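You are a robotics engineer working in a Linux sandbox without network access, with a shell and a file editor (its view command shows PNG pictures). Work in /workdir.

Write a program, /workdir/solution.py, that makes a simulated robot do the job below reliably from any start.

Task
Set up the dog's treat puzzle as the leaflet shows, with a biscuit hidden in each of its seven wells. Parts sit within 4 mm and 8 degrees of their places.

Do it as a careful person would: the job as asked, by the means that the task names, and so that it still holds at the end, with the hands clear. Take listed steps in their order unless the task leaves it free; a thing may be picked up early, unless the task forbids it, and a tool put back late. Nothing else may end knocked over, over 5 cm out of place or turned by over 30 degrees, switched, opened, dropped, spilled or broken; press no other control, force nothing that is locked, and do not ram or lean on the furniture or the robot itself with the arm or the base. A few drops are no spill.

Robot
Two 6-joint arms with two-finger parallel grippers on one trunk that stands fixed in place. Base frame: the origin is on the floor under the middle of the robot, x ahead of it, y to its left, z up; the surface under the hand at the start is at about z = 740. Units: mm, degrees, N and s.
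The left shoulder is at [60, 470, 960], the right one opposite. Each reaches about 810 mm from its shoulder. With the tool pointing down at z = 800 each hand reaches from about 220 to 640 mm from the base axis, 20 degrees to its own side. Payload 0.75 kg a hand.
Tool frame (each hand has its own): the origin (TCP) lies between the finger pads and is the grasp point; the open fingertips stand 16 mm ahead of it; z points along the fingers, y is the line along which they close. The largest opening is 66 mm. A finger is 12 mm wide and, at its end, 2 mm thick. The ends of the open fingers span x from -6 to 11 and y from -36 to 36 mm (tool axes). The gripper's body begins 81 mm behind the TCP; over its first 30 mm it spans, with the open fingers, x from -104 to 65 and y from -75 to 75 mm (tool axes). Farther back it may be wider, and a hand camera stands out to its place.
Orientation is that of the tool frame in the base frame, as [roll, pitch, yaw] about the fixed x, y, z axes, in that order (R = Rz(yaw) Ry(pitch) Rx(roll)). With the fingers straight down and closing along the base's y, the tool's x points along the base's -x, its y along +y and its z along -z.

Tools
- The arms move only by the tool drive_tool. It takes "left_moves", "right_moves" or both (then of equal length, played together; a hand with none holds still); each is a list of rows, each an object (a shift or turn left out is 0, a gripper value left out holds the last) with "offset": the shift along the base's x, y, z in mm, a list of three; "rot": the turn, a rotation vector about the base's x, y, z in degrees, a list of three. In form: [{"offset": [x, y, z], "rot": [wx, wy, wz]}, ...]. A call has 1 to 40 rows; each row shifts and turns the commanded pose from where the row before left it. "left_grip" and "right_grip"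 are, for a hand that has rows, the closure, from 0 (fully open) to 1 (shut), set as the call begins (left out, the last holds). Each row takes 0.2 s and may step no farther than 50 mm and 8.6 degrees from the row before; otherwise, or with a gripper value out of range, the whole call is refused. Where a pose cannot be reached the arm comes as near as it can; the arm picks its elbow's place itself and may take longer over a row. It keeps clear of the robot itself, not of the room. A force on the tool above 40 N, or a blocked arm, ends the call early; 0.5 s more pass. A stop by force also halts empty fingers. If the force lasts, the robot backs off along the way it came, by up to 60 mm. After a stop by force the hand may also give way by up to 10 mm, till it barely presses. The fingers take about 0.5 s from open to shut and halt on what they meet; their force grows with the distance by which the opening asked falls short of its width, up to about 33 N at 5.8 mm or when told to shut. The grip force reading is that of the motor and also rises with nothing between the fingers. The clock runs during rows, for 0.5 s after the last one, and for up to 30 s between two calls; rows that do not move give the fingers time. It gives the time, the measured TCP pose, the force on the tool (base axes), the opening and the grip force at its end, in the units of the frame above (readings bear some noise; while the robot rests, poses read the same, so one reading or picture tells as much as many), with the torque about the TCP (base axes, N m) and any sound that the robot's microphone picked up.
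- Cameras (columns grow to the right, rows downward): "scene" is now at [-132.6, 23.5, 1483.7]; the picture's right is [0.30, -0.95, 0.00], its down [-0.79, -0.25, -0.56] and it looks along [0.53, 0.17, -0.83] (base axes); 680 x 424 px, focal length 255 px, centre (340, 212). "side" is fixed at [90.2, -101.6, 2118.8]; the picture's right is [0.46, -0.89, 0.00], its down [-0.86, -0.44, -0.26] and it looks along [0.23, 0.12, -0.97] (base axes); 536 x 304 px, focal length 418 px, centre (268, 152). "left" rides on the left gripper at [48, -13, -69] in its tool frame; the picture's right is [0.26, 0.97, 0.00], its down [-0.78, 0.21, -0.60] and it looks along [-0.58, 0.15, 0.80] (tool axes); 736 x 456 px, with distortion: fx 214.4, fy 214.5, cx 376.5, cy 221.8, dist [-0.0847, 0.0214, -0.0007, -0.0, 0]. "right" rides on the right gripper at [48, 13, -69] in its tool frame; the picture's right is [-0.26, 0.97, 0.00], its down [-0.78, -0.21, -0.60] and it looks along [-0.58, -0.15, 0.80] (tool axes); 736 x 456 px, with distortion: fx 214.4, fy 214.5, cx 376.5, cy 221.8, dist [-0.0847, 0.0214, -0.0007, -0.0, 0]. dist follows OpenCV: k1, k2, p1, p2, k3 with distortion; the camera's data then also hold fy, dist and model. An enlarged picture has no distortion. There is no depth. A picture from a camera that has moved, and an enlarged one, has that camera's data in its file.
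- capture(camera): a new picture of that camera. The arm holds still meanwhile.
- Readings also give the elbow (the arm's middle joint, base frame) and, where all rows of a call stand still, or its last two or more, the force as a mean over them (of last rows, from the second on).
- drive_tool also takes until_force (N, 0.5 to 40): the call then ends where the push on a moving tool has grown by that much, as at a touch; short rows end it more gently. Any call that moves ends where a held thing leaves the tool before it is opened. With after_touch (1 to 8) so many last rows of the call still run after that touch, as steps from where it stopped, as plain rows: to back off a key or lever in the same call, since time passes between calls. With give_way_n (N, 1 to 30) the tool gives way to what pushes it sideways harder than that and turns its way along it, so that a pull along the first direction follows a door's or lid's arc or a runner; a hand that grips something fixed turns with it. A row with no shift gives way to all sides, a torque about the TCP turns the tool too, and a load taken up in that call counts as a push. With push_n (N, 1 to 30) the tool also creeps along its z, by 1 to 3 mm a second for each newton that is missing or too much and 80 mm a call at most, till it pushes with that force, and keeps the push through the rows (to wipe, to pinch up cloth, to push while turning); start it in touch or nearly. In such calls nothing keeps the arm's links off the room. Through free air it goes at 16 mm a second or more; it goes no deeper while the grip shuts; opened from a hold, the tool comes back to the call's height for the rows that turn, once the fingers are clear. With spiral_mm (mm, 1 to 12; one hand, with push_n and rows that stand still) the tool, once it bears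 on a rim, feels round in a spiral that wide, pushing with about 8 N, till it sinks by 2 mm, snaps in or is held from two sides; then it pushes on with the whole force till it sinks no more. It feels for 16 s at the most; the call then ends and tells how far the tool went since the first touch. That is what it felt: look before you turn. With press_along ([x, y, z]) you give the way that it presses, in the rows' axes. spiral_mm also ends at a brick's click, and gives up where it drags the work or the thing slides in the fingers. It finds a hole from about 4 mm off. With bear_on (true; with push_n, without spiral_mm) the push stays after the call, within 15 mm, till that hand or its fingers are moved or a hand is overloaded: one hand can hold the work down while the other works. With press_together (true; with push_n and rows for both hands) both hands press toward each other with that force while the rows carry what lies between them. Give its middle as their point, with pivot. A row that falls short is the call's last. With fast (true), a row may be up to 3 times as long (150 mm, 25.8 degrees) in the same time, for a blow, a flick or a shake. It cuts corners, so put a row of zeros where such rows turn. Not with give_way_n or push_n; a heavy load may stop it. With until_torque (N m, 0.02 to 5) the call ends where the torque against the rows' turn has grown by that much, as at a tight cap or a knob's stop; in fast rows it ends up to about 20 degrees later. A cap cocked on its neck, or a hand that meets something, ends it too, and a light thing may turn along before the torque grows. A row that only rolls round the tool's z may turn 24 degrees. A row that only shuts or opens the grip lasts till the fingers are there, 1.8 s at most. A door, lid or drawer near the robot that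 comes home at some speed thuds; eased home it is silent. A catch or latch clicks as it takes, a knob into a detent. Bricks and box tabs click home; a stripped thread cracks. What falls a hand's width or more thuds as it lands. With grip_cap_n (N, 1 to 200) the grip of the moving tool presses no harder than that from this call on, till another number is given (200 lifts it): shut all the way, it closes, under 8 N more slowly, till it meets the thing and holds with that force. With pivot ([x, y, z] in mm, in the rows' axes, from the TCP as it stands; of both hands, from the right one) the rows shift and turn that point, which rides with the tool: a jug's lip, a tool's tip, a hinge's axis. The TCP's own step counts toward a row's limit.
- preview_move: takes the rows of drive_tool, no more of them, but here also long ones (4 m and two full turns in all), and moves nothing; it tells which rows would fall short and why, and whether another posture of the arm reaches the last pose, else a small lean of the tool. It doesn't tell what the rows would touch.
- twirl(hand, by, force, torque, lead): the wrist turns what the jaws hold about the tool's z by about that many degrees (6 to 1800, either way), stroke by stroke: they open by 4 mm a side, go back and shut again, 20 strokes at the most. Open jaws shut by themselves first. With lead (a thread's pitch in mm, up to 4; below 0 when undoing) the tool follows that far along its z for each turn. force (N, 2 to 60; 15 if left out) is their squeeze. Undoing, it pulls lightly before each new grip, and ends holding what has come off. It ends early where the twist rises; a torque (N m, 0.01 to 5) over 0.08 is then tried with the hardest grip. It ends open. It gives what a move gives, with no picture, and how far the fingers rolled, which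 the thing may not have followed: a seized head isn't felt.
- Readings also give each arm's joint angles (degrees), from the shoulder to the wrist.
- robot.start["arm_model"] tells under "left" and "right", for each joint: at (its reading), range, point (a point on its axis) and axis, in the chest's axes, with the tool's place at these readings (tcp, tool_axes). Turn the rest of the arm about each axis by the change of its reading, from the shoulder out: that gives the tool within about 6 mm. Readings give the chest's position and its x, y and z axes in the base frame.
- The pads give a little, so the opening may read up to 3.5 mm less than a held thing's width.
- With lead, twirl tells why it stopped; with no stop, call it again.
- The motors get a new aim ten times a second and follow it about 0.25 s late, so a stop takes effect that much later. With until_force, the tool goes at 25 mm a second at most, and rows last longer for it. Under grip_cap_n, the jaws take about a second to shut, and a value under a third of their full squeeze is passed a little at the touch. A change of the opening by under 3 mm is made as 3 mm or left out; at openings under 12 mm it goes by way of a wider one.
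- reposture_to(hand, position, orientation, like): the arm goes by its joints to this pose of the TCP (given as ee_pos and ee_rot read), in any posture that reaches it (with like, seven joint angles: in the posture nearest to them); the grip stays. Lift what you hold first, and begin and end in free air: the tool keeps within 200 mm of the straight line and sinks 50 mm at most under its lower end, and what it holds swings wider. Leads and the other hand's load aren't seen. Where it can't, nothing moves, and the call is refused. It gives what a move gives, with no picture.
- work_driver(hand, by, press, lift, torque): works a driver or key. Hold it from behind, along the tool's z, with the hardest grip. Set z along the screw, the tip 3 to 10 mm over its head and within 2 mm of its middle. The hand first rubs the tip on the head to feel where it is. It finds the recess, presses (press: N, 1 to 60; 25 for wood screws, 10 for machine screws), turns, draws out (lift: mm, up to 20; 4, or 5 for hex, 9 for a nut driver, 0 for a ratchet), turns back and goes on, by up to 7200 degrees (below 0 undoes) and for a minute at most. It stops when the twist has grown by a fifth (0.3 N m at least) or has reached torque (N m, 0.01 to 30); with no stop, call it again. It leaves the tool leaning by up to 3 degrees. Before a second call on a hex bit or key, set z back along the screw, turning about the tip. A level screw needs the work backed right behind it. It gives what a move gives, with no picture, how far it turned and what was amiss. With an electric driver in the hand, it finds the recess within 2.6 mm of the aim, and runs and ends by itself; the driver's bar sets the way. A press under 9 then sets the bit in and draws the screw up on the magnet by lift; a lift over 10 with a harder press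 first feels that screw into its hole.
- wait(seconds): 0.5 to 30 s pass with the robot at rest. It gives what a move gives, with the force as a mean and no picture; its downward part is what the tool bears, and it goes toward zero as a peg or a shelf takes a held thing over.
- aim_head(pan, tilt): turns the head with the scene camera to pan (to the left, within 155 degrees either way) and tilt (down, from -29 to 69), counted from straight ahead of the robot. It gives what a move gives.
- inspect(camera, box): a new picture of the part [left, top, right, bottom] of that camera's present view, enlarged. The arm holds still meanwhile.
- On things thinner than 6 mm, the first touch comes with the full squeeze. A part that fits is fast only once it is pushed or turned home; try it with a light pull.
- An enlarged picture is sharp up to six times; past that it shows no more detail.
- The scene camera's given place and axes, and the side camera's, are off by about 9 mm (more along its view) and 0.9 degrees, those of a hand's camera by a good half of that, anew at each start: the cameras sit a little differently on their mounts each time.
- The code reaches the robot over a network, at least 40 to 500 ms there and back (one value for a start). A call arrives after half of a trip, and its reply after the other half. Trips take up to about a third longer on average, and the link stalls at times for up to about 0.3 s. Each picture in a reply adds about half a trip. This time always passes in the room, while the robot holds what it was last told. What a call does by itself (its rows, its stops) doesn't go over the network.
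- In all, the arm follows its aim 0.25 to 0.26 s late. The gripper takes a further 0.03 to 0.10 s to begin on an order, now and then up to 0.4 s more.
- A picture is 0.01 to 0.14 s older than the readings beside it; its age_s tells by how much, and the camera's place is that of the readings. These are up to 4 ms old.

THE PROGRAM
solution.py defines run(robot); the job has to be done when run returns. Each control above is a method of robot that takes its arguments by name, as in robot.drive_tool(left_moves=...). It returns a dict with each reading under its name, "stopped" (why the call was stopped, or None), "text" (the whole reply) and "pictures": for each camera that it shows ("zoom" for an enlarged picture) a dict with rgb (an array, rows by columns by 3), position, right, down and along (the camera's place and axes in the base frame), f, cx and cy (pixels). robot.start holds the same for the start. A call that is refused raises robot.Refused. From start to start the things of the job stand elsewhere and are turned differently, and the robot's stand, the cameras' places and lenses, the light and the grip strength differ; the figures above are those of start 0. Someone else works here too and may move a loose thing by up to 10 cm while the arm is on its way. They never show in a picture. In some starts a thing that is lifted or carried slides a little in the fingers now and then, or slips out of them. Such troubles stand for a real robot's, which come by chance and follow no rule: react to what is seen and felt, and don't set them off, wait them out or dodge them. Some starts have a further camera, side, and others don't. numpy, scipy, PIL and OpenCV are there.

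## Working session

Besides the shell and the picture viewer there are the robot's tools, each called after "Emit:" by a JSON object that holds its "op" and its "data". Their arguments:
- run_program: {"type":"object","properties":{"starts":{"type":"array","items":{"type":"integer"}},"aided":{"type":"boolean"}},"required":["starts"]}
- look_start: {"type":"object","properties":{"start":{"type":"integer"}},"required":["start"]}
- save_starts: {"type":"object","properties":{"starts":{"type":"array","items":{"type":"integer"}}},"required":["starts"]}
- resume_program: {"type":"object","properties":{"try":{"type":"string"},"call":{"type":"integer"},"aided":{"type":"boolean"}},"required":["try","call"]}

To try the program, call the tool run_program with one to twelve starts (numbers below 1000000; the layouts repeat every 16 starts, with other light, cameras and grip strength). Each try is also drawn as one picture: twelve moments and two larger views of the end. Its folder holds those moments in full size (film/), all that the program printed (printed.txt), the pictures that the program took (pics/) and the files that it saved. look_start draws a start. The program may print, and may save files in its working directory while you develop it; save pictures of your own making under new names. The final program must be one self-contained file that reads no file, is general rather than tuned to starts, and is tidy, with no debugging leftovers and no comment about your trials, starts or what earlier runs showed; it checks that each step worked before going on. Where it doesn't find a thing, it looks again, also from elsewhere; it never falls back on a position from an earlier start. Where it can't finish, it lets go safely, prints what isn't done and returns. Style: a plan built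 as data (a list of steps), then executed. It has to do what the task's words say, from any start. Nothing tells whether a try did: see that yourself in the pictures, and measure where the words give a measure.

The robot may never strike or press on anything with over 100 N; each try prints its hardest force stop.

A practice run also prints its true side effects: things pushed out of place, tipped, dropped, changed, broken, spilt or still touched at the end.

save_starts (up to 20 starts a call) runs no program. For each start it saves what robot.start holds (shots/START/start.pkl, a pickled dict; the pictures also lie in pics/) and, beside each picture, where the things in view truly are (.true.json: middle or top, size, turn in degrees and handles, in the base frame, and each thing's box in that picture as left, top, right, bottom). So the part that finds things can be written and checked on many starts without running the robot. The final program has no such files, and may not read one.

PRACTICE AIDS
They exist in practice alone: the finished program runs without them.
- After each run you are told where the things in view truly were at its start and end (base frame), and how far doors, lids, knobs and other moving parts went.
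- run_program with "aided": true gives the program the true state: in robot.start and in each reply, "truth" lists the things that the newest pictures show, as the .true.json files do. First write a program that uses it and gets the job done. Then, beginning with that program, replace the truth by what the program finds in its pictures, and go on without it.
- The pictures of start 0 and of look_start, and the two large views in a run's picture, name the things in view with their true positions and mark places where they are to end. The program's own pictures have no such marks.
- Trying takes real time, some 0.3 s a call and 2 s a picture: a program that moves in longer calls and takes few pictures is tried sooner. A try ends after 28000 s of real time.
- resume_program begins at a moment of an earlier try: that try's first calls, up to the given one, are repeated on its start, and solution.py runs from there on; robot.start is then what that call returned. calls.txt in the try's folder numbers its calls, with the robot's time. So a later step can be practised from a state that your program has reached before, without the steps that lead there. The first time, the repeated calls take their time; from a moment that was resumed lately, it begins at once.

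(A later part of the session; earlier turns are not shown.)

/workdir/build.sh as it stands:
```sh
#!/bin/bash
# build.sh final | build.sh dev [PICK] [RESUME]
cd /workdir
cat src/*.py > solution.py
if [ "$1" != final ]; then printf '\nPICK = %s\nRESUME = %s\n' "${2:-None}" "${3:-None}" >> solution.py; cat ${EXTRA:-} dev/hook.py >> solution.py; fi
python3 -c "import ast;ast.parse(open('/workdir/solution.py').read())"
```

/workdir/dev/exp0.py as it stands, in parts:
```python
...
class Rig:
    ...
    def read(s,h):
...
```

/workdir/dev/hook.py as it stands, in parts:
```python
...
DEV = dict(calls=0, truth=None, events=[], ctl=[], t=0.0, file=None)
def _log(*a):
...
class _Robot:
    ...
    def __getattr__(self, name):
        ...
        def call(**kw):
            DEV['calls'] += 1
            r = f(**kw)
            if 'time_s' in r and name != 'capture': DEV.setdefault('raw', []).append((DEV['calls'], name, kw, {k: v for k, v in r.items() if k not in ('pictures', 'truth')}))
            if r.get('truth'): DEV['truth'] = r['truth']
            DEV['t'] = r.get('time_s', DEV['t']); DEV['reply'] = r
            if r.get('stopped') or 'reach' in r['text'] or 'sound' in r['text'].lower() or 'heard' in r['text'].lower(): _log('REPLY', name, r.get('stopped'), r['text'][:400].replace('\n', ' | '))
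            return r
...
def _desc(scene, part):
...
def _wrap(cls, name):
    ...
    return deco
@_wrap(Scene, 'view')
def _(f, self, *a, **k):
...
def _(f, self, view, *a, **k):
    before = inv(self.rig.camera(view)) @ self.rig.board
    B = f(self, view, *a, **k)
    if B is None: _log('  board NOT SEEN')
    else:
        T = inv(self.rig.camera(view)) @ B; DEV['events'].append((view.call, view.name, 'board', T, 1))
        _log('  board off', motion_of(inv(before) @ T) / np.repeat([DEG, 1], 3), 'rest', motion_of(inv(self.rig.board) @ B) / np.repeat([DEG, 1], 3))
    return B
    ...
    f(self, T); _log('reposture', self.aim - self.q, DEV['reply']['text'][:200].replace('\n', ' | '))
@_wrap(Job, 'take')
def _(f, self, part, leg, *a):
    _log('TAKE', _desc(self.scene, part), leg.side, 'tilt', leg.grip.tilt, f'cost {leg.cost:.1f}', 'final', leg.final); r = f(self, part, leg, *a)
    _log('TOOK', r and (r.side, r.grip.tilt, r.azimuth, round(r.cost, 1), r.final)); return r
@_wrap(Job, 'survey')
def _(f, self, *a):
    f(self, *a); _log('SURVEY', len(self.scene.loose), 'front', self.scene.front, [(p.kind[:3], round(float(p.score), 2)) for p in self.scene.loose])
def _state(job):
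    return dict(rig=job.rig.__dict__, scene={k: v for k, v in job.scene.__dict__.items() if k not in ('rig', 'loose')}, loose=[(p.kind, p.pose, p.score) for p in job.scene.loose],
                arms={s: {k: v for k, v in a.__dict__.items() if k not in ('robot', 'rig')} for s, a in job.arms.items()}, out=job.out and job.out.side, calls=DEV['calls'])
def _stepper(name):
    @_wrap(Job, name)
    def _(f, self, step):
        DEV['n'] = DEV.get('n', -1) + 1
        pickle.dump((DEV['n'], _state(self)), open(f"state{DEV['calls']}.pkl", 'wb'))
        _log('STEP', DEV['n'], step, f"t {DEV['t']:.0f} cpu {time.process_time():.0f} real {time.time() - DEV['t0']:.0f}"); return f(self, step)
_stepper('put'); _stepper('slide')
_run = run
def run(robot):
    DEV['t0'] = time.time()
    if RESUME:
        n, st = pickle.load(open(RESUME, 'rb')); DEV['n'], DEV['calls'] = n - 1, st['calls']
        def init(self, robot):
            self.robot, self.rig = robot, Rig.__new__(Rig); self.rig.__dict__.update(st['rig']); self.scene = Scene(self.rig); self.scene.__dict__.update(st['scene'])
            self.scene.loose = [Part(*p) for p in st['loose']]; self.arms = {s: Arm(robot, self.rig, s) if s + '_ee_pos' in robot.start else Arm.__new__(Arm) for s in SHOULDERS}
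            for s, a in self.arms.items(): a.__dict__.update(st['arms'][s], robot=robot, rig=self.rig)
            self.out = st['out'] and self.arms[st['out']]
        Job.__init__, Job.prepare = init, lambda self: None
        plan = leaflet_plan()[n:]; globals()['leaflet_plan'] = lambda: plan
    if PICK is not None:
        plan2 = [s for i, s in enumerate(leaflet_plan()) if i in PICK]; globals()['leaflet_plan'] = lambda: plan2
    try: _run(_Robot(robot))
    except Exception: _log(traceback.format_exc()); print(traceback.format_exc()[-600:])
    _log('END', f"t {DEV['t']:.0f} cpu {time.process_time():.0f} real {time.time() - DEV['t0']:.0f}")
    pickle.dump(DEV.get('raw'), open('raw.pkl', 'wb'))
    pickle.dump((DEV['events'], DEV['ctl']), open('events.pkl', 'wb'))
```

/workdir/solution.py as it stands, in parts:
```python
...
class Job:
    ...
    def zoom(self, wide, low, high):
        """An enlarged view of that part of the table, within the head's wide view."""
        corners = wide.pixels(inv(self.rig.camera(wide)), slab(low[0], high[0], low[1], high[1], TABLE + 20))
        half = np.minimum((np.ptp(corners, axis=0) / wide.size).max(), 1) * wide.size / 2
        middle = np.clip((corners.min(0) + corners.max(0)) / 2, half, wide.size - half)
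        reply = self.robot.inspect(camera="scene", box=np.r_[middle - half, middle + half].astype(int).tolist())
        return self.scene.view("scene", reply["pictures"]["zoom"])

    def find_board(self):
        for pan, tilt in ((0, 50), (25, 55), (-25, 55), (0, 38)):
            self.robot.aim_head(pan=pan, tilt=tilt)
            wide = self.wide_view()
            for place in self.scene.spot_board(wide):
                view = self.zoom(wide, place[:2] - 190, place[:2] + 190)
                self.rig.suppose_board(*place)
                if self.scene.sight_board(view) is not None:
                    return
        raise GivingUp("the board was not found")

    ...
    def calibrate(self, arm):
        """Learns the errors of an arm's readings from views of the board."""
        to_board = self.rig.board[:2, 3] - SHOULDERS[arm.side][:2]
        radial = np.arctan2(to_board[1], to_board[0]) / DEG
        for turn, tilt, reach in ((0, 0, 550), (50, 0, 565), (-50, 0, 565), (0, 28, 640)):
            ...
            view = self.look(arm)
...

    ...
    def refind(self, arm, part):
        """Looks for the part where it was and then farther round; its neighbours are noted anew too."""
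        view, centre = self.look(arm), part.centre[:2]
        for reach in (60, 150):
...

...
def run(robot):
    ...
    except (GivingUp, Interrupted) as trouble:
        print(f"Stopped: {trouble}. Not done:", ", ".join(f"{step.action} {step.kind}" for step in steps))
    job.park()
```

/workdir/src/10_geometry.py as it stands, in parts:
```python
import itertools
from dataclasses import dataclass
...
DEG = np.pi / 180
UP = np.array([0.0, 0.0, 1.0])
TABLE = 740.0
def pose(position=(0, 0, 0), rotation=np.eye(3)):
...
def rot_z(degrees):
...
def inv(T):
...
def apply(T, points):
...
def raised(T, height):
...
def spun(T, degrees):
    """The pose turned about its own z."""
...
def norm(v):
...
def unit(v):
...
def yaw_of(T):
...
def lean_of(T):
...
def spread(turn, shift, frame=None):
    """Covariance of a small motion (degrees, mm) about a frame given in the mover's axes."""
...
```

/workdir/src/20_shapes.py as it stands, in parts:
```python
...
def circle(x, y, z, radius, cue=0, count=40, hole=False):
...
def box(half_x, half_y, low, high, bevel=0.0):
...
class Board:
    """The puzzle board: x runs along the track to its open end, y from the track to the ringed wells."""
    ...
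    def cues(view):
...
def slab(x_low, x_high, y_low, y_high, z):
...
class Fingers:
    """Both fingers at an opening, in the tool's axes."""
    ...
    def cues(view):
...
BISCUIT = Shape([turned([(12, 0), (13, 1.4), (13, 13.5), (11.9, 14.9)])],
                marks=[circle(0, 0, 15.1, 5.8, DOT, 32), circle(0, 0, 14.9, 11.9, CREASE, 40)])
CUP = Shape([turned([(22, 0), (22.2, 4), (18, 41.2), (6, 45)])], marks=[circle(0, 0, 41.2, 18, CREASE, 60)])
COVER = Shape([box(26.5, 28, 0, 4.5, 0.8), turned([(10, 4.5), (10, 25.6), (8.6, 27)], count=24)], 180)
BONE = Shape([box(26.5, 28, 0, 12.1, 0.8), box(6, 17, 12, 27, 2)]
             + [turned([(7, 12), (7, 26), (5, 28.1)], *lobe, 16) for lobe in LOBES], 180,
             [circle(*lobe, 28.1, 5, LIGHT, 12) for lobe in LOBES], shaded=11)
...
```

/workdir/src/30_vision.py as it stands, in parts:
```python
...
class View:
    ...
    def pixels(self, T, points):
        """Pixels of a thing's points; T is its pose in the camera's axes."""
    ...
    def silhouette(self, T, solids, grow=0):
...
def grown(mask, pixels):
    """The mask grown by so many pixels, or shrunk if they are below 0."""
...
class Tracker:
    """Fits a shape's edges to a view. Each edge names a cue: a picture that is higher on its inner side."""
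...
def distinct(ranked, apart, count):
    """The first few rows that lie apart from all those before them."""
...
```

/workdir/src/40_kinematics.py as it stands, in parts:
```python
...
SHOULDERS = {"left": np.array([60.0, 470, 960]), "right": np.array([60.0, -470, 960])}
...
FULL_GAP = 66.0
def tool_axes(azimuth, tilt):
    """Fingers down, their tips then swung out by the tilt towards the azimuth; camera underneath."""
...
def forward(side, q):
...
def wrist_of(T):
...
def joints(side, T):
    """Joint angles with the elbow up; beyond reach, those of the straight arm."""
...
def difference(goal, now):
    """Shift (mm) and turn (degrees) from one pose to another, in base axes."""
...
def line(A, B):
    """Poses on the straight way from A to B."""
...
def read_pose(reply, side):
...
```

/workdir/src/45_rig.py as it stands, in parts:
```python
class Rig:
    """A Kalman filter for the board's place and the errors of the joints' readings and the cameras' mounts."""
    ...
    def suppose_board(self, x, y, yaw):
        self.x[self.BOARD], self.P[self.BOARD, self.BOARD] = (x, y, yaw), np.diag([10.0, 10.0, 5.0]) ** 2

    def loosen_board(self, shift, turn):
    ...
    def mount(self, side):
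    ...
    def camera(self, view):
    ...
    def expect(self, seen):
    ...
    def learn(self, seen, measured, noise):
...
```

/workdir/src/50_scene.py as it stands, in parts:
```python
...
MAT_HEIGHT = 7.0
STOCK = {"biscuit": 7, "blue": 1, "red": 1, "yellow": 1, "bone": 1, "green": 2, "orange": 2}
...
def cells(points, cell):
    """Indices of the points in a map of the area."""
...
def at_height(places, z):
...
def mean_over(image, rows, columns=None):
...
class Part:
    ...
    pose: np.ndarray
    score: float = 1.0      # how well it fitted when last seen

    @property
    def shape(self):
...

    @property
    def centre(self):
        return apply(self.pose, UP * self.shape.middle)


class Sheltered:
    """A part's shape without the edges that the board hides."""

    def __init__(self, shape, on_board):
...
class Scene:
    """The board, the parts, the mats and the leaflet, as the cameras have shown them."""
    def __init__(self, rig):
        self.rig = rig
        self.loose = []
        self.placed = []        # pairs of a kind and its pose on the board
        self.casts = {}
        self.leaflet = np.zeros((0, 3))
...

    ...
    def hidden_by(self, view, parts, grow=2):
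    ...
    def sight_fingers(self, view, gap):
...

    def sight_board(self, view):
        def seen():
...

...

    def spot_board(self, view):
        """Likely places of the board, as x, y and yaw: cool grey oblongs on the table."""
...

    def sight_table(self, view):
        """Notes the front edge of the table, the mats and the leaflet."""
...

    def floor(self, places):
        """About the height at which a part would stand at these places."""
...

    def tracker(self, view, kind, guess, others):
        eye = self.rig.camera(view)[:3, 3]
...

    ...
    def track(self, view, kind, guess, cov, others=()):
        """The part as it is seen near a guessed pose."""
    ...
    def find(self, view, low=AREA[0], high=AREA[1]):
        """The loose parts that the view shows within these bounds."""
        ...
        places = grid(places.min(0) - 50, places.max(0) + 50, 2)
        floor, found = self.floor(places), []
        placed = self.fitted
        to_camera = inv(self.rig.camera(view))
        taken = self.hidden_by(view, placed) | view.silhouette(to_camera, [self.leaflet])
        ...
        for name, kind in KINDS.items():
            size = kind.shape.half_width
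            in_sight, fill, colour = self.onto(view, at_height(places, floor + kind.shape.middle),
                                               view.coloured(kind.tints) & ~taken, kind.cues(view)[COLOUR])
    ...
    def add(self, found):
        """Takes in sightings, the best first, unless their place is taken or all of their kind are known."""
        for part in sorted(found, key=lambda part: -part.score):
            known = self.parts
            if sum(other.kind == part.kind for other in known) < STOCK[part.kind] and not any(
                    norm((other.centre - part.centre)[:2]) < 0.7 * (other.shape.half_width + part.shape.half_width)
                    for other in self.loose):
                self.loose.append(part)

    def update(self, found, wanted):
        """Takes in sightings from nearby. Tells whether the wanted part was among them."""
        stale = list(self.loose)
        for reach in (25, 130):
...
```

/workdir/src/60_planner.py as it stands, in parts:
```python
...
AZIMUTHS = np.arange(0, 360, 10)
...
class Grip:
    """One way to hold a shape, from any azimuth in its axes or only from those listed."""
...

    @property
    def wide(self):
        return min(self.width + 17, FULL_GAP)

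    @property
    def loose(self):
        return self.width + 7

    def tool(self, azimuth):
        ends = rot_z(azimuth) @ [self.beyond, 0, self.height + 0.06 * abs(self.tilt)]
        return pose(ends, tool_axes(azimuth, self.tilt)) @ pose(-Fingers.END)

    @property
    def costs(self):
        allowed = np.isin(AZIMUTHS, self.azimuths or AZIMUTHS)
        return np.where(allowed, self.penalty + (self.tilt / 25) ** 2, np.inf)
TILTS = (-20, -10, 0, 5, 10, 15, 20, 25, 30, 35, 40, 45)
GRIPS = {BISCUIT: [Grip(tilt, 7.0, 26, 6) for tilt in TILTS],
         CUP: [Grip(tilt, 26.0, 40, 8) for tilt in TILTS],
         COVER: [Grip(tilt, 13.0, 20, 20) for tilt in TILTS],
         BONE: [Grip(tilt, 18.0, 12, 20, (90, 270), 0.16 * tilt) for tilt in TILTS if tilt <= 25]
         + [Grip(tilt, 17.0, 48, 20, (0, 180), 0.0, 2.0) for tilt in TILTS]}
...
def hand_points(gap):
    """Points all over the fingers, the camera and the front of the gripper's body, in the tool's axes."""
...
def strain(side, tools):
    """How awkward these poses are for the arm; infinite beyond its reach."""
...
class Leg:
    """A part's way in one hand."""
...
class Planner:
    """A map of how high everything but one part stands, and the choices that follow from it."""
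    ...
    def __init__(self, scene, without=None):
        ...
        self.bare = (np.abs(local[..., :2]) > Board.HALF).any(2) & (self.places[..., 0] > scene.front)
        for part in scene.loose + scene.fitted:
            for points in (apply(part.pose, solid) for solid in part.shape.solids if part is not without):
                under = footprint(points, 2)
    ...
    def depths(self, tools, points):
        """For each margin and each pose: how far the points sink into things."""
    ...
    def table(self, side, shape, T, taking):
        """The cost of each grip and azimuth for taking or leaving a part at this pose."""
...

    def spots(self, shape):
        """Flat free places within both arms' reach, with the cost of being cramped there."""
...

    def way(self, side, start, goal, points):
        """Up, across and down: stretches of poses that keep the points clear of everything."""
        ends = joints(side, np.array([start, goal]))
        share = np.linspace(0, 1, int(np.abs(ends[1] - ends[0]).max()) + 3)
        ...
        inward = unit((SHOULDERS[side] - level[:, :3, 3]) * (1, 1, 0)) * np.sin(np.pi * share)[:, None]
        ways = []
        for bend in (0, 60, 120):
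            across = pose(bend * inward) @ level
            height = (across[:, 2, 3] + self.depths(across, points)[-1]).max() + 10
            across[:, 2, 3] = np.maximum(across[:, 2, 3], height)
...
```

View /workdir/pics/m1.png

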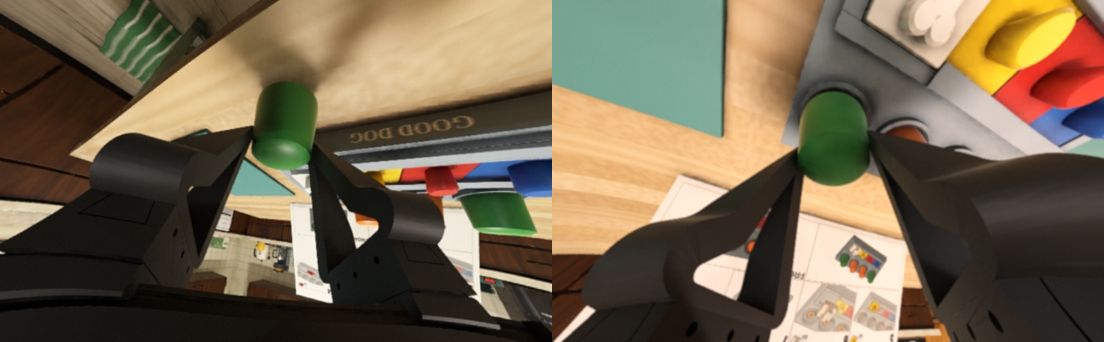

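```bash
cd /workdir && mkdir -p old && cp -r src old/src_v1 && cat > src/47_arm.py <<'E'

class Setback(Exception):
    """Things are not as expected, so they have to be looked at anew."""


class GivingUp(Exception):
    """The job cannot be finished."""


class Arm:
    """One arm. Its joints stay behind their aim by their sag and their friction, so the aim leads by as much."""

    SCATTER = np.array([0.04, 0.15, 0.25, 0.2, 0.25, 0.15])     # degrees by which a joint misses a short move
    CARE = np.diag([1, 1, 0.5, 0.2, 0.2, 0.2])                  # how much a mm or a degree of a miss counts
    ENDS = pose(Fingers.END)

    def __init__(self, robot, rig, side):
        self.robot, self.rig, self.side = robot, rig, side
        self.note(robot.start)
        self.aim = self.q
        self.way = np.zeros(6)          # the way each joint last turned
        self.trim = np.zeros((2, 6))    # learnt extra lead, for either way

    def note(self, reply):
        self.read, self.gap = read_pose(reply, self.side), reply[self.side + "_finger_gap"]

    @property
    def q(self):
        return joints(self.side, self.read)

    @property
    def tool(self):
        return self.rig.tool(self.side, self.read)

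    def reading(self, T):
        """What the joints read when the tool truly is there."""
        return joints(self.side, T) - self.rig.x[Rig.JOINTS[self.side]]

    def swung(self, T, rise):
        """Where the shoulder alone takes the tool from T when it lifts it by so much."""
        lever = norm((T[:3, 3] - SHOULDERS[self.side])[:2])
        return forward(self.side, joints(self.side, T) - [0, rise / lever / DEG, 0, 0, 0, 0])

    def lead(self, q, way):
        lever = norm((wrist_of(forward(self.side, q)) - SHOULDERS[self.side])[:2])
        sag = np.array([0, -1.8 * lever / 550, -0.2, 0, 0, 0])
        friction = np.array([0.17, 0.22 + lever / 500, 0.36, 0.13, 0.22, 0.15])
        return sag + friction * way + np.where(way > 0, *self.trim)

    def reposture(self, T):
        """Goes to a pose in free air in such a way that the aim is known afterwards."""
        angles = Rotation.from_matrix(T[:3, :3]).as_euler("xyz", degrees=True)
        like = np.insert(joints(self.side, T), 2, 0)
        self.note(self.robot.reposture_to(hand=self.side, position=T[:3, 3].tolist(), orientation=angles.tolist(), like=like.tolist()))
        self.aim, self.way, self.trim = joints(self.side, T), np.zeros(6), np.zeros((2, 6))

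    def send(self, aims, gap=None, **options):
        """Takes the aim through these joint angles."""
        dense = [self.aim]
        for aim in aims:
            d = difference(forward(self.side, aim), forward(self.side, dense[-1]))
            dense += list(np.linspace(dense[-1], aim, int(max(norm(d[:3]) / 45, norm(d[3:]) / 8)) + 2)[1:])
        poses = forward(self.side, np.array(dense))
        rows = [{"offset": d[:3].tolist(), "rot": d[3:].tolist()} for d in difference(poses[1:], poses[:-1])]
        if gap is not None:
            options[self.side + "_grip"] = float(np.clip(1 - gap / FULL_GAP, 0, 1))
        for first in range(0, len(rows), 40):
            reply = self.robot.drive_tool(**{self.side + "_moves": rows[first:first + 40]}, **options)
            self.note(reply)
            if reply["stopped"]:
                self.aim = self.q + self.lead(self.q, self.way)
                raise Setback(reply["stopped"])
        self.aim = dense[-1]

    def drive(self, stretches, step, free=True, **options):
        """Takes the joints' readings along each stretch in turn. A free arm learns from where it ends."""
        at, aims, turned_at_all = self.q, [self.aim], np.zeros(6, bool)
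        for stretch in stretches:
            poses = forward(self.side, stretch)
            d = difference(poses[1:], poses[:-1])
            effort = np.r_[0, np.cumsum(np.maximum(np.linalg.norm(d[:, :3], axis=1) / step, np.linalg.norm(d[:, 3:], axis=1) / 5))]
            eased = (1 - np.cos(np.linspace(0, np.pi, int(1.3 * effort[-1]) + 2)[1:])) / 2 * effort[-1]
            for k, q in enumerate(np.array([np.interp(eased, effort, angles) for angles in stretch.T]).T):
                turning = np.abs(q - at) > 0.02
                self.way = np.where(turning, np.sign(q - at), self.way)
                for goal in (at, q) if k == 0 else (q,):
                    aims.append(np.where(turning, goal + self.lead(goal, self.way), aims[-1]))
                at, turned_at_all = np.where(turning, q, at), turned_at_all | turning
        self.send(aims[1:] + 3 * aims[-1:], **options)
        if free:
            short = np.clip(at - self.q, -0.8, 0.8) * turned_at_all
            self.trim += (0.6 * short - 0.3 * np.clip(short, -self.SCATTER, self.SCATTER)) * np.where([self.way > 0, self.way < 0], 1, 0.5)

    def follow(self, *stretches, step=30.0, **options):
        self.drive([self.reading(poses) for poses in stretches], step, **options)

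    def lift(self, height):
        self.follow(line(self.tool, raised(self.tool, height)), step=12)

    def move(self, goal, at=ENDS, care=CARE, step=8.0, free=True):
        """A short straight move. Joints that would add more error at the given frame than they take away stay still."""
        path = self.reading(line(self.tool, goal))
        change = path[-1] - path[0]
        J = care @ difference(forward(self.side, path[-1] + 0.01 * np.eye(6)) @ at, forward(self.side, path[-1]) @ at).T / 0.01
        choices = []
        for used in np.array(list(itertools.product((0, 1), repeat=6)))[1:]:
            A = J * used
            x = np.linalg.solve(A.T @ A + 0.01 * np.eye(6), A.T @ J @ change + 0.01 * used * change)
            choices.append((norm(J @ (x - change)) ** 2 + norm(A * self.SCATTER) ** 2, x, used))
        _, x, used = min(choices, key=lambda choice: choice[0])
        self.drive([path[0] + used * (path - path[0] + np.linspace(0, x - change, len(path)))], step, free)

    def miss(self, goal, at=ENDS, care=CARE):
        return norm(care @ difference(goal @ at, self.tool @ at))

    def settle(self, goal, within, at=ENDS, care=CARE, tries=4):
        """Moves, again if need be, till the given frame is within so many mm of where the goal has it."""
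        for _ in range(tries):
            if self.miss(goal, at, care) < within:
                break
            self.move(goal, at, care)

    def set_gap(self, gap, **options):
        self.send([self.aim] * 3, gap, **options)

E
python3 - <<'E'
import re
p='/workdir/src/45_rig.py'; s=open(p).read()
s=s.replace("""        self.x[self.BOARD], self.P[self.BOARD, self.BOARD] = (x, y, yaw), np.diag([10.0, 10.0, 5.0]) ** 2
""","""        self.x[self.BOARD], self.P[self.BOARD], self.P[:, self.BOARD] = (x, y, yaw), 0, 0
        self.loosen_board(10, 5)
""")
open(p,'w').write(s)

p='/workdir/src/50_scene.py'; s=open(p).read()
s=s.replace("""    score: float = 1.0      # how well it fitted when last seen
""","""    score: float = 1.0      # how well it fitted when last seen
    seat: np.ndarray = None     # its pose on the board, once it sits there
""")
s=s.replace("""    def centre(self):
        return apply(self.pose, UP * self.shape.middle)
""","""    def centre(self):
        return apply(self.pose, UP * self.shape.middle)

    @property
    def bottom(self):
        return apply(self.pose, self.shape.solids[0])[:, 2].min()
""")
s=s.replace("""        self.loose = []
        self.placed = []        # pairs of a kind and its pose on the board
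""","""        self.parts = []
""")
s=s.replace("""    @property
    def fitted(self):
        return [Part(kind, self.rig.board @ T) for kind, T in self.placed]

    @property
    def parts(self):
        return self.loose + self.fitted
""","""    @property
    def loose(self):
        return [part for part in self.parts if part.seat is None]

    @property
    def placed(self):
        return [part for part in self.parts if part.seat is not None]

    def without(self, part):
        return [other for other in self.parts if other is not part]

    def follow_board(self):
        for part in self.placed:
            part.pose = self.rig.board @ part.seat
""")
a=s.index("    def sight_board(self, view):"); b=s.index("    def spot_board(")
s=s[:a]+'''    def sight_board(self, view, doubts=((0.3, 0.1), (8, 3))):
        """The board's pose as the view has it, or None. It may have shifted and turned by each doubt in turn."""
        def seen():
            return inv(self.rig.camera(view)) @ self.rig.board

        self.follow_board()
        tracker = Tracker(view, Board(), Board.cues(view), self.hidden_by(view, self.parts))
        for doubt in doubts:
            self.rig.loosen_board(*doubt)
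            guess, cov = self.rig.expect(seen)
            noise = spread(0.05, 0.5)
            if view.name in SHOULDERS:
                noise = spread(0.2, 0.7, inv(guess) @ inv(self.rig.mount(view.name)))
            fit = tracker.search(guess, 1.5 * cov + 3 * noise, 3000)
            if fit.match > 0.5 and fit.count > 120:
                self.rig.learn(seen, fit.pose, fit.cov + noise)
                self.follow_board()
                if view.name not in self.casts:
                    deck = view.silhouette(fit.pose, [box(125, 83, 26, Board.DECK)]) & ~tracker.blocked
                    self.casts[view.name] = np.median(view.tint[deck], 0)
                return self.rig.camera(view) @ fit.pose
        return None

'''+s[b:]
a=s.index("    def floor(self, places):"); b=s.index("    def tracker(")
s=s[:a]+'''    def floor(self, shape, places):
        """About the height at which a part would stand at these places."""
        local = apply(inv(self.rig.board), at_height(places.reshape(-1, 2), TABLE))
        height = MAT_HEIGHT * mean_over(self.mats, 11)[cells(places.reshape(-1, 2), 2)]
        on_board = (np.abs(local[:, :2]) < Board.HALF).all(1)
        under = local[on_board, None] + circle(0, 0, 0, 0.7 * shape.half_width, count=8)[:, :3]
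        height[on_board] = Board.height(under[..., 0], under[..., 1]).max(1)
        return TABLE + height.reshape(places.shape[:-1])

'''+s[b:]
s=s.replace("""        floor, found = self.floor(places), []
        placed = self.fitted
""","""        found, placed = [], self.placed
""")
s=s.replace("""            size = kind.shape.half_width
""","""            size, floor = kind.shape.half_width, self.floor(kind.shape, places)
""")
s=s.replace("""            known = self.parts
            if sum(other.kind == part.kind for other in known) < STOCK""","""            if sum(other.kind == part.kind for other in self.parts) < STOCK""")
s=s.replace("                self.loose.append(part)","                self.parts.append(part)")
s=s.replace("        stale = list(self.loose)","        stale = self.loose")
s=s.rstrip('\n')+'\n'
open(p,'w').write(s)

p='/workdir/src/60_planner.py'; s=open(p).read()
s=s.replace("""        for part in scene.loose + scene.fitted:
            for points in (apply(part.pose, solid) for solid in part.shape.solids if part is not without):""","""        for part in scene.without(without):
            for points in (apply(part.pose, solid) for solid in part.shape.solids):""")
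a=s.index("    def spots(self, shape):"); b=s.index("    def way(")
s=s[:a]+'''    def spots(self, part, nearby):
        """Flat free places, within both arms' reach or else nearby, with the cost of being cramped there."""
        edge = grown(self.scene.mats, 3) & ~grown(self.scene.mats, -3)
        room = 2 * cv2.distanceTransform(np.uint8(self.bare & ~edge), cv2.DIST_L2, 5) - part.shape.radius
        cramped = (np.clip(22 - room, 0, None) / 10) ** 2
        far = np.max([np.linalg.norm(self.places - shoulder[:2], axis=2) for shoulder in SHOULDERS.values()], 0)
        remote = np.clip(far - 570, 0, None) / 40
        if nearby:
            nearer = part.centre + 60 * unit(min((shoulder - part.centre for shoulder in SHOULDERS.values()), key=norm))
            remote = np.linalg.norm(self.places - nearer[:2], axis=2) / 40
        ranked = self.places[room > 2][np.argsort((cramped + remote)[room > 2])[:20000]]
        return [(cramped[cells(place, 2)], pose(at_height(place, self.scene.floor(part.shape, place))))
                for place in distinct(ranked, 24, 12)]

    def route(self, part, target):
        """The first leg of the part's best way to the target: straight there, or to where it can be taken anew."""
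        shape, count = part.shape, len(AZIMUTHS)
        own = np.array([grip.costs for grip in GRIPS[shape]])
        every = np.arange(count)
        alike = every[::shape.period * count // 360 or 1]

        def turns(table, steps):
            return np.array([np.roll(table, -k, 1) for k in steps])

        def leg(side, costs, steps, place, final):
            k, row, column = np.unravel_index(costs.argmin(), costs.shape)
            return Leg(costs.min(), side, GRIPS[shape][row], AZIMUTHS[column], spun(place, AZIMUTHS[steps[k]]), final)

        take = {side: own + self.table(side, shape, part.pose, True) for side in SHOULDERS}
        leave = {side: turns(self.table(side, shape, target, False), alike) for side in SHOULDERS}
        legs = [leg(side, take[side] + leave[side], alike, target, True) for side in SHOULDERS]
        for nearby, good_enough in ((False, 2.5), (True, 14)):
            for cramped, spot in self.spots(part, nearby) if min(leg.cost for leg in legs) > good_enough else ():
                there = {side: turns(self.table(side, shape, spot, True), every) for side in SHOULDERS}
                onward = np.min([(there[side] + own + leave[side].min(0)).min((1, 2)) for side in SHOULDERS], 0)
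                extra = cramped + 2 + np.minimum(onward, 20)
                legs += [leg(side, take[side] + there[side] + extra[:, None, None], every, spot, False) for side in SHOULDERS]
        return min(legs, key=lambda leg: leg.cost)

'''+s[b:]
s=s.replace("""    def way(self, side, start, goal, points):
        \"\"\"Up, across and down: stretches of poses that keep the points clear of everything.\"\"\"
""","""    def way(self, side, start, goal, points, least):
        \"\"\"Up, across and down: stretches of poses that keep the points clear of everything, and so high on a long way.\"\"\"
""")
s=s.replace("""        ways = []
        for bend""","""        least = TABLE + least * (norm((goal - start)[:2, 3]) > 60) - (points @ level[:, 2, :3].T).min()
        ways = []
        for bend""")
s=s.replace("height = (across[:, 2, 3] + self.depths(across, points)[-1]).max() + 10","height = max((across[:, 2, 3] + self.depths(across, points)[-1]).max() + 10, least)")
open(p,'w').write(s)
E
cat > src/70_job.py <<'E'

# ---------------------------------------------------------------- the job


@dataclass
class Step:
    action: str     # the name of the Job's method that does it
    kind: str
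    place: tuple    # on the board

    def __str__(self):
        return f"{self.action} {self.kind} to {self.place}"

    @property
    def seat(self):
        return pose((*self.place, Board.WELL_FLOOR if self.kind == "biscuit" else Board.DECK))

    def met_by(self, part):
        if part.kind != self.kind or part.seat is None:
            return False
        if part.shape is COVER:
            return self.action == "put" or part.seat[0, 3] < self.place[0] + 1.2
        return norm(part.seat[:2, 3] - self.place) < 10


def leaflet_plan():
    """Biscuits into all wells, the covers along the track, the bone behind them, the cups over the far wells."""
    steps = [Step("put", "biscuit", well) for well in sorted(Board.TRACK_WELLS + Board.RING_WELLS)]
    for colour, x in (("blue", -81.0), ("red", -27.8), ("yellow", 25.2)):
        steps += [Step("put", colour, Board.ENTRY), Step("slide", colour, (x, Board.TRACK_Y))]
    steps.append(Step("put", "bone", Board.ENTRY))
    return steps + [Step("put", colour, well) for colour, well in zip(("green", "orange", "orange", "green"), Board.RING_WELLS)]


# For each shape: the height of its seat's rim, and what share of its play a mm or a degree takes in the board's axes.
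SOCKETS = {BISCUIT: (Board.DECK, (0.5, 0.5, 0.2, 0.1, 0.1, 0.03)),
           CUP: (Board.RING, (0.6, 0.6, 0.2, 0.1, 0.1, 0.03)),
           COVER: (Board.WALL, (0.5, 0.9, 0.2, 0.15, 0.15, 0.5)),
           BONE: (Board.WALL, (0.55, 0.9, 0.2, 0.15, 0.15, 0.5))}


@dataclass
class Load:
    """A part in a hand."""

    arm: Arm
    part: Part
    grip: Grip
    held: np.ndarray    # the part's pose in the tool's axes
    origin: tuple       # the tool's pose when it took the part, and how high the part's bottom was

    @property
    def gripped(self):
        return -5.5 < self.arm.gap - self.grip.width < 6

    @property
    def carried(self):
        self.part.pose = self.arm.tool @ self.held
        return self.part


class Job:
    PARKS = {side: pose((260, 520 * sign, 1020), tool_axes(0, 0)) for side, sign in (("left", 1), ("right", -1))}

    def __init__(self, robot, plan):
        self.robot, self.plan, self.rig = robot, plan, Rig(robot.start)
        self.scene = Scene(self.rig)
        self.arms = {side: Arm(robot, self.rig, side) for side in SHOULDERS}
        self.out = None     # the arm that is not parked
        self.load = None

    @property
    def undone(self):
        return [step for step in self.plan if not any(step.met_by(part) for part in self.scene.parts)]

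    # -- looking from the head

    def wide_view(self, pan=0, tilt=50):
        self.park()
        self.robot.aim_head(pan=pan, tilt=tilt)
        return self.scene.view("scene", self.robot.capture(camera="scene")["pictures"]["scene"])

    def zoom(self, wide, low, high):
        """An enlarged view of that part of the table, within the head's wide view."""
        corners = wide.pixels(inv(self.rig.camera(wide)), slab(low[0], high[0], low[1], high[1], TABLE + 20))
        half = np.minimum((np.ptp(corners, axis=0) / wide.size).max(), 1) * wide.size / 2
        middle = np.clip((corners.min(0) + corners.max(0)) / 2, half, wide.size - half)
        reply = self.robot.inspect(camera="scene", box=np.r_[middle - half, middle + half].astype(int).tolist())
        return self.scene.view("scene", reply["pictures"]["zoom"])

    def find_board(self):
        """Gives an enlarged view of it."""
        known = [self.rig.x[Rig.BOARD].copy()] if "scene" in self.scene.casts else []
        for direction in ((0, 50), (25, 55), (-25, 55), (0, 38)):
            wide = self.wide_view(*direction)
            for place in known + list(self.scene.spot_board(wide)):
                view = self.zoom(wide, place[:2] - 190, place[:2] + 190)
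                self.rig.suppose_board(*place)
                if self.scene.sight_board(view) is not None:
                    return view
        raise GivingUp("the board was not found")

    def survey(self, columns=3, rows=1, pan=0):
        """Finds the loose parts anew, tile by tile."""
        wide = self.wide_view(pan)
        self.scene.sight_table(wide)
        xs, ys = np.linspace(self.scene.front, self.scene.front + 520, rows + 1), np.linspace(-690, 690, columns + 1)
        found = []
        for low, high in zip(itertools.product(xs[:-1], ys[:-1]), itertools.product(xs[1:], ys[1:])):
            found += self.scene.find(self.zoom(wide, low, high), np.subtract(low, 30), np.add(high, 30))
        self.scene.parts = self.scene.placed
        self.scene.add(found)

    def review(self):
        """Looks whether what shows of the puzzle still sits in its place; what does not is loose again."""
        view = self.find_board()
        for part in [part for part in self.scene.placed if part.shape is not BISCUIT]:
            seen = self.scene.track(view, part.kind, part.pose, spread((0.5, 0.5, 2), (2, 2, 0.5)), self.scene.without(part))
            if seen.score < 0.25 or norm(seen.centre - part.centre) > 4:
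                part.seat = None

    # -- looking from a hand

    def look(self, arm):
        view = self.scene.view(arm.side, self.robot.capture(camera=arm.side)["pictures"][arm.side], arm.gap)
        view.given = arm.read @ self.rig.mounts[arm.side]
        return view

    def board_in(self, view):
        board = self.scene.sight_board(view)
        if board is None:
            raise Setback("the board is not where it was")
        return board

    def calibrate(self, arm):
        """Learns the errors of an arm's readings from views of the board."""
        to_board = self.rig.board[:2, 3] - SHOULDERS[arm.side][:2]
        radial = np.arctan2(to_board[1], to_board[0]) / DEG
        for turn, tilt, reach in ((0, 0, 550), (50, 0, 565), (-50, 0, 565), (0, 28, 640)):
            place = SHOULDERS[arm.side][:2] + unit(to_board) * min(reach, norm(to_board) - 30)
            self.travel(arm, pose((*place, TABLE + 125), tool_axes(radial + turn, tilt)), FULL_GAP)
            view = self.look(arm)
            self.scene.sight_fingers(view, arm.gap)
            self.scene.sight_board(view)

    def refind(self, arm, part):
        """Looks for the part where it was and then farther round; its neighbours are noted anew too."""
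        view, centre = self.look(arm), part.centre[:2]
        for reach in (60, 150):
            if self.scene.update(self.scene.find(view, centre - reach, centre + reach), part):
                return view
        self.scene.parts.remove(part)
        raise Setback(f"a {part.kind} part is not where it was")

    def sight_load(self, view, doubt):
        """Notes how the part sits in the hand."""
        load = self.load
        if not load.gripped:
            raise Setback("the part has left the hand")
        for shift in (doubt, 6.0):
            cov = spread(np.multiply(shift, (2, 2, 2 if load.part.shape.period else 0.005)), shift, pose(inv(load.held)[:3, 3]))
            seen = self.scene.track(view, load.part.kind, load.carried.pose, cov)
            if seen.score > 0.45:
                load.held = inv(load.arm.tool) @ seen.pose
                return True
        return False

    def sight_seat(self, view, board, part, seat, along=1.5):
        """Notes where the part is; it counts as placed if it shows no better anywhere else than flat in this seat."""
        others, turn = self.scene.without(part), 2 if part.shape.period else 0.01
        flat = self.scene.track(view, part.kind, board @ seat, spread((0.3, 0.3, turn), (along, 1.0, 0.4)), others)
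        free = self.scene.track(view, part.kind, board @ seat, spread((5, 5, turn), (along + 2, 3, 3)), others)
        found = inv(board) @ flat.pose
        part.pose, part.seat = free.pose, None
        if flat.score > max(free.score - 0.12, 0.4) and (np.abs(found - seat)[:3, 3] < (2.5 * along, 3.5, 2)).all():
            part.pose, part.seat = flat.pose, pose((*found[:2, 3], seat[2, 3]), rot_z(yaw_of(found)))
        elif free.score < 0.4:
            raise Setback(f"a {part.kind} part is not in its place")

    # -- moving

    def park(self):
        if self.out is not None:
            self.travel(self.out, self.PARKS[self.out.side])
        self.out = None

    def travel(self, arm, goal, gap=None):
        if self.out is not arm:
            self.park()
        self.out, points = arm, hand_points(round(max(arm.gap, gap or 0)))
        if self.load is None:
            arm.follow(*Planner(self.scene).way(arm.side, arm.tool, goal, points, 70), step=40, gap=gap)
        else:
            part = self.load.carried
            points = np.vstack([points, apply(self.load.held, distinct(np.vstack(part.shape.solids), 6, 99))])
            arm.follow(*Planner(self.scene, part).way(arm.side, arm.tool, goal, points, 0), step=28)

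    # -- taking a part and leaving it

    def take(self, part, leg, step, target):
        """Grips the part. Gives the leg that it is held for, or None if that has to be planned anew."""
        arm = self.arms[leg.side]
        self.travel(arm, raised(part.pose @ leg.grip.tool(leg.azimuth), max(55 - leg.grip.height, 40)), leg.grip.wide)
        view = self.refind(arm, part)
        for seat in (self.rig.board @ other.seat for other in self.undone if other.kind == step.kind and other.action == "put"):
            if norm((seat - part.pose)[:2, 3]) < 6:
                self.sight_seat(view, self.board_in(view), part, inv(self.rig.board) @ seat)
                if part.seat is not None:
                    return None
        leg = Planner(self.scene, part).route(part, target)
        if leg.side != arm.side or not np.isfinite(leg.cost):
            return None
        grip, hold = leg.grip, leg.grip.tool(leg.azimuth)
        over = part.shape.height - grip.height
        self.travel(arm, part.pose @ raised(hold, over + 9), grip.wide)
        cov = spread((1, 1, 3 if part.shape.period else 0.01), (4, 4, 1.5))
        seen = self.scene.track(self.look(arm), part.kind, part.pose, cov, self.scene.without(part))
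        if seen.score < 0.4:
            return None
        part.pose = seen.pose
        arm.settle(part.pose @ raised(hold, over + 6), 3)
        arm.move(part.pose @ hold)
        arm.settle(part.pose @ hold, 1.8, tries=3)
        arm.set_gap(0, grip_cap_n=grip.force)
        self.load = Load(arm, part, grip, inv(hold), (arm.tool, part.bottom))
        if not self.load.gripped:
            self.load = None
            arm.set_gap(grip.wide)
            return None
        return leg

    def let_go(self):
        load, part = self.load, self.load.carried
        self.load = None
        load.arm.set_gap(load.grip.loose)
        load.arm.lift(part.shape.height - load.grip.height + 25)

    def set_down(self, tool, floor):
        """Leaves the load with the tool about at this pose, as low as the part's bottom asks."""
        load, arm = self.load, self.load.arm

        def over(height):
            return raised(tool, floor + height - Part(load.part.kind, tool @ load.held).bottom)

        self.travel(arm, over(18))
        self.sight_load(self.look(arm), 2.0)
        arm.move(over(5))
        arm.move(over(-0.5), free=False)
        self.let_go()

    def fit(self, seat):
        """Lowers the load into its seat, again if it lands on the rim. Tells whether it went in."""
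        load, arm, shape, board = self.load, self.load.arm, self.load.part.shape, self.rig.board
        rim, shares = SOCKETS[shape]

        def at(height):
            return raised(board @ seat, height - seat[2, 3]) @ inv(load.held)

        self.travel(arm, arm.swung(at(rim), Board.LIP + 12 - rim))
        for attempt in range(14):
            view = self.look(arm)
            board = self.board_in(view)
            if not self.sight_load(view, 1.0 if attempt else 2.5) or not np.isfinite(strain(arm.side, at(rim))):
                return False
            now = inv(board) @ load.carried.pose
            depth = max(seat[2, 3], TABLE + Board.DECK + 1 - apply(at(0), hand_points(round(arm.gap)))[:, 2].min())
            if depth > rim - 1:
                return False
            if now[2, 3] + shape.half_width * np.sin(lean_of(now) * DEG) < max(depth + 2, rim - 2.5):
                return True
            # The last stretch is made by the shoulder alone, which is the surest joint; a miss along its swing counts little.
            entering = at(rim - 1.5)
            along_swing = np.eye(6)
            along_swing[:, 2] += np.eye(6)[2] - difference(arm.swung(entering, 1) @ load.held, entering @ load.held)
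            care = np.diag(shares) @ np.kron(np.eye(2), board[:3, :3].T) @ along_swing
            if now[2, 3] > rim - 1.5 or lean_of(now) > 4:
                hover = arm.swung(entering, max(Board.LIP * bool(shape.period), rim) + 4 - rim + 1.5)
                if now[2, 3] < rim + 2:
                    arm.move(arm.swung(arm.tool, rim + 6 - now[2, 3]), load.held, care)
                far = arm.miss(hover, load.held, care) > 3.5
                arm.settle(hover, 1.0, load.held, care)
                if far:
                    continue
            arm.move(arm.swung(entering, depth - 0.5 - (rim - 1.5)), load.held, care, step=4, free=False)
        return False

    # -- the steps

    def put(self, step):
        """Brings a part of the step's kind one leg nearer to its seat."""
        for search in ((3, 1), (5, 2), (4, 2, 15), (4, 2, -15), None):
            parts = [part for part in self.scene.loose if part.kind == step.kind]
            if parts:
                break
            if search is None:
                raise GivingUp(f"a {step.kind} part was not found")
            self.survey(*search)
        target = self.rig.board @ raised(step.seat, 11 if step.kind == "biscuit" else 0)
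        leg, part = min(((Planner(self.scene, part).route(part, target), part) for part in parts), key=lambda pair: pair[0].cost)
        if not np.isfinite(leg.cost):
            raise Setback(f"a {step.kind} part is out of reach")
        leg = self.take(part, leg, step, target)
        if leg is None:
            return
        arm, seat = self.load.arm, spun(step.seat, yaw_of(inv(target) @ leg.target))
        if not leg.final:
            self.set_down(leg.target @ inv(self.load.held), leg.target[2, 3])
        elif self.fit(seat):
            self.let_go()
            view = self.look(arm)
            self.sight_seat(view, self.board_in(view), part, seat)
        else:
            self.set_down(*self.load.origin)

    def slide(self, step):
        """Pushes the cover's knob along the track with the inside of one finger, looking between the strokes."""
        part = next(part for part in self.scene.placed if part.kind == step.kind)
        gap, planner, choices = 30, Planner(self.scene, part), []
        stops = np.linspace(part.seat[0, 3], step.place[0], 9)

        def in_track(x):
            return pose(np.stack(np.broadcast_arrays(x, Board.TRACK_Y, Board.DECK), -1))

        for side, tilt, azimuth in itertools.product(SHOULDERS, TILTS, range(50, 131, 10)):
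            hold = Grip(tilt, 15, 20, 0).tool(azimuth)
            costs = np.maximum.accumulate(planner.costs(side, self.rig.board @ in_track(stops) @ hold, gap))
            costs += (tilt / 25) ** 2 + ((azimuth - 90) / 35) ** 2 + np.r_[np.inf, np.linspace(9, 3, 7), 0]
            choices.append((costs.min() + 0.3 * (self.arms[side] is not self.out), side, hold, azimuth, stops[costs.argmin()]))
        cost, side, hold, azimuth, stop = min(choices, key=lambda choice: choice[0])
        if not np.isfinite(cost):
            raise GivingUp("the track is out of reach")
        arm, touching = self.arms[side], pose((10 - gap / 2) * rot_z(azimuth - 90)[:, 0]) @ hold
        self.travel(arm, self.rig.board @ raised(in_track(stops[0]), 24) @ hold, gap)
        board = self.board_in(self.look(arm))
        arm.settle(board @ raised(in_track(stops[0]), 17) @ hold, 2.2)
        arm.move(board @ in_track(stops[0]) @ hold)
        x, extra = stops[0], 0.0
        while x > stop + 1 and extra < 6:
            goal = max(x - (20 if x > Board.LIP_END + 12 else 60), stop + 3 * (x > stop + 15))
            arm.move(board @ in_track(goal - extra) @ touching, free=False)
            view = self.look(arm)
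            board = self.board_in(view)
            pushed = (inv(board) @ arm.tool @ inv(touching))[0, 3]
            self.sight_seat(view, board, part, spun(in_track(min(pushed, x)), yaw_of(part.seat)), 2.5)
            if part.seat is None:
                break
            x, extra = part.seat[0, 3], extra + 1.5 * (part.seat[0, 3] > x - 1)
        arm.move(board @ in_track(x) @ hold)
        arm.lift(35)

    # -- the whole

    def prepare(self):
        for side, arm in self.arms.items():
            self.scene.sight_fingers(self.scene.view(side, self.robot.start["pictures"][side]), arm.gap)
            arm.reposture(self.PARKS[side])
        self.find_board()
        self.survey()
        for side in ("right", "left"):
            self.calibrate(self.arms[side])

    def clear_hands(self):
        """Puts back what is held and takes the hand away."""
        arm = self.out
        if self.load is not None and self.load.gripped:
            self.set_down(*self.load.origin)
        self.load = None
        if arm is not None:
            arm.lift(max(TABLE + 110 - arm.tool[2, 3], 5))
            self.park()
            arm.reposture(self.PARKS[arm.side])

    def work(self, attempts_per_step=10):
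        """Does the first step that is not done, again and again, till a last look finds them all done."""
        attempts, upset = Counter(), False
        while self.undone:
            step = self.undone[0]
            attempts[str(step)] += 1
            if attempts[str(step)] > attempts_per_step:
                raise GivingUp(f"no way was found to {step}")
            try:
                if upset:
                    self.clear_hands()
                    self.find_board()
                    self.survey()
                    upset = False
                getattr(self, step.action)(step)
                if not self.undone:
                    self.review()
            except (Setback, self.robot.Refused) as setback:
                print(f"Setback: {setback}")
                upset = True


def run(robot):
    job = Job(robot, leaflet_plan())
    try:
        job.prepare()
        job.work()
    except (GivingUp, Setback, robot.Refused) as trouble:
        print(f"Stopped: {trouble}. Not done:", "; ".join(map(str, job.undone)))
        with suppress(Setback, robot.Refused):
            job.clear_hands()
E
sed -i 's/^import itertools$/import itertools\nfrom collections import Counter\nfrom contextlib import suppress/' src/10_geometry.py
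python3 - <<'E'
p='/workdir/dev/hook.py'; s=open(p).read()
a=s.index("@_wrap(Job, 'take')")
s=s[:a]+'''@_wrap(Job, 'take')
def _(f, self, part, leg, *a):
    _log('TAKE', _desc(self.scene, part), leg.side, 'tilt', leg.grip.tilt, f'cost {leg.cost:.1f}', 'final', leg.final); r = f(self, part, leg, *a)
    _log('TOOK', r and (r.side, r.grip.tilt, int(r.azimuth), round(float(r.cost), 1), r.final)); return r
@_wrap(Job, 'fit')
def _(f, self, *a):
    n = DEV['calls']; r = f(self, *a); _log('FIT', self.load.part.kind, r, DEV['calls'] - n); return r
@_wrap(Job, 'sight_seat')
def _(f, self, view, board, part, *a):
    f(self, view, board, part, *a); _log('SEAT', part.kind, None if part.seat is None else part.seat[:2, 3])
@_wrap(Job, 'review')
def _(f, self):
    f(self); _log('REVIEW', [str(s) for s in self.undone])
@_wrap(Setback, '__init__')
def _(f, self, *a):
    f(self, *a); _log('SETBACK', *a)
@_wrap(Tracker, 'search')
def _(f, self, *a, **k):
    r = f(self, *a, **k)
    if isinstance(self.shape, Board): DEV['bfit'] = f'{r.match:.2f}/{r.count}'
    return r
@_wrap(Job, 'survey')
def _(f, self, *a):
    f(self, *a); _log('SURVEY', len(self.scene.parts), 'front', self.scene.front, [(p.kind[:3], round(float(p.score), 2)) for p in self.scene.loose])
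def _state(job):
    return dict(rig=job.rig.__dict__, scene={k: v for k, v in job.scene.__dict__.items() if k not in ('rig', 'parts')}, parts=[(p.kind, p.pose, p.score, p.seat) for p in job.scene.parts],
                arms={s: {k: v for k, v in a.__dict__.items() if k not in ('robot', 'rig')} for s, a in job.arms.items()}, out=job.out and job.out.side, calls=DEV['calls'])
def _stepper(name):
    @_wrap(Job, name)
    def _(f, self, step):
        pickle.dump(_state(self), open(f"state{DEV['calls']}.pkl", 'wb'))
        _log('STEP', self.plan.index(step), step, f"t {DEV['t']:.0f} cpu {time.process_time():.0f} real {time.time() - DEV['t0']:.0f}"); return f(self, step)
_stepper('put'); _stepper('slide')
_run = run
def run(robot):
    DEV['t0'] = time.time()
    if RESUME:
        st = pickle.load(open(RESUME, 'rb')); DEV['calls'] = st['calls']
        def init(self, robot, plan):
            self.robot, self.plan, self.load, self.rig = robot, plan, None, Rig.__new__(Rig); self.rig.__dict__.update(st['rig']); self.scene = Scene(self.rig); self.scene.__dict__.update(st['scene'])
            self.scene.parts = [Part(*p) for p in st['parts']]; self.arms = {s: Arm.__new__(Arm) for s in SHOULDERS}
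            for s, a in self.arms.items(): a.__dict__.update(st['arms'][s], robot=robot, rig=self.rig)
            self.out = st['out'] and self.arms[st['out']]
        Job.__init__, Job.prepare = init, lambda self: None
    if PICK is not None:
        plan2 = [s for i, s in enumerate(leaflet_plan()) if i in PICK]; globals()['leaflet_plan'] = lambda: plan2
    try: _run(_Robot(robot))
    except Exception: _log(traceback.format_exc()); print(traceback.format_exc()[-600:])
    _log('END', f"t {DEV['t']:.0f} cpu {time.process_time():.0f} real {time.time() - DEV['t0']:.0f}")
    pickle.dump(DEV.get('raw'), open('raw.pkl', 'wb'))
    pickle.dump((DEV['events'], DEV['ctl']), open('events.pkl', 'wb'))
'''
s=s.replace("_log('  board NOT SEEN')","_log('  board NOT SEEN', DEV['bfit'])").replace("_log('  board off',","_log('  board', DEV['bfit'], 'off',")
s=s.replace("@_wrap(Scene, 'view')","@_wrap(Scene, 'view')")
open(p,'w').write(s)
E
cat dev/summ.py; cat dev/plantest.py; ./build.sh dev "(0,5,7,8,13,14)"
```

```text
import sys,re
for d in sys.argv[1:]:
    L=open(d+'/dev.txt').read().split('\n'); out=[]; last=None; takes=0
    for l in L:
        m=re.match(r"\[(\d+)\] (STEP (\d+) Step\(action='(\w+)', kind='(\w+)'|END)",l)
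        if m:
            if last: out.append(f"{last[1]}:{int(m[1])-last[0]}"+(f"x{takes}" if takes>1 else ''))
            last=(int(m[1]),(m[5] or '')[:3]+('>' if m[4]=='slide' else '')); takes=0
        takes+=' TAKE ' in l
    print(d[5:],' '.join(out),[l for l in L if 'END' in l][-1:])
    for l in L:
        if re.search('REPLY|NOT SEEN|TOOK None|Traceback|Error|NOTE',l): print('    ',l[:170])
from lib import *
for s in (9,10,11,13,14,15,20,21):
    log,ctl,st=pickle.load(open(f'runs/006_start{s}/log.pkl','rb')); rig=load_rig(s,st); sc=Scene(rig); sc.casts=rig.tints
    sc.sight_table(sc.view('scene',log[0]['pic'])); W=rig.board@inv(true_board(s))
    sc.loose=[Part(kind_of(t),tpose(t,W)) for t in truth(s) if kind_of(t)!='board']; out=[]; t0=time.time()
    steps=[('biscuit',w,20.5) for w in sorted(Board.TRACK_WELLS+Board.RING_WELLS)]+[(k,Board.ENTRY,27) for k in('blue','red','yellow','bone')]+list(zip(('green','orange','orange','green'),Board.RING_WELLS,[27]*4))
    for k,w,z in steps:
        T=rig.board@pose((*w,z))
        for n in range(3):
            c=[(Planner(sc,p).route(p,T),p) for p in sc.loose if p.kind==k]; leg,p=min(c,key=lambda c:c[0].cost)
            out.append(f"{k[:3]}:{leg.side[0]}t{leg.grip.tilt}{'e' if leg.grip.width==48 else ''} {leg.cost:.1f}"+('' if leg.final else f'>{leg.target[:2,3].round()}'))
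            p.pose=leg.target
            if leg.final: sc.loose.remove(p); break
    print(s,round(time.time()-t0),' '.join(out))
print(len(hand_points(40)))
```

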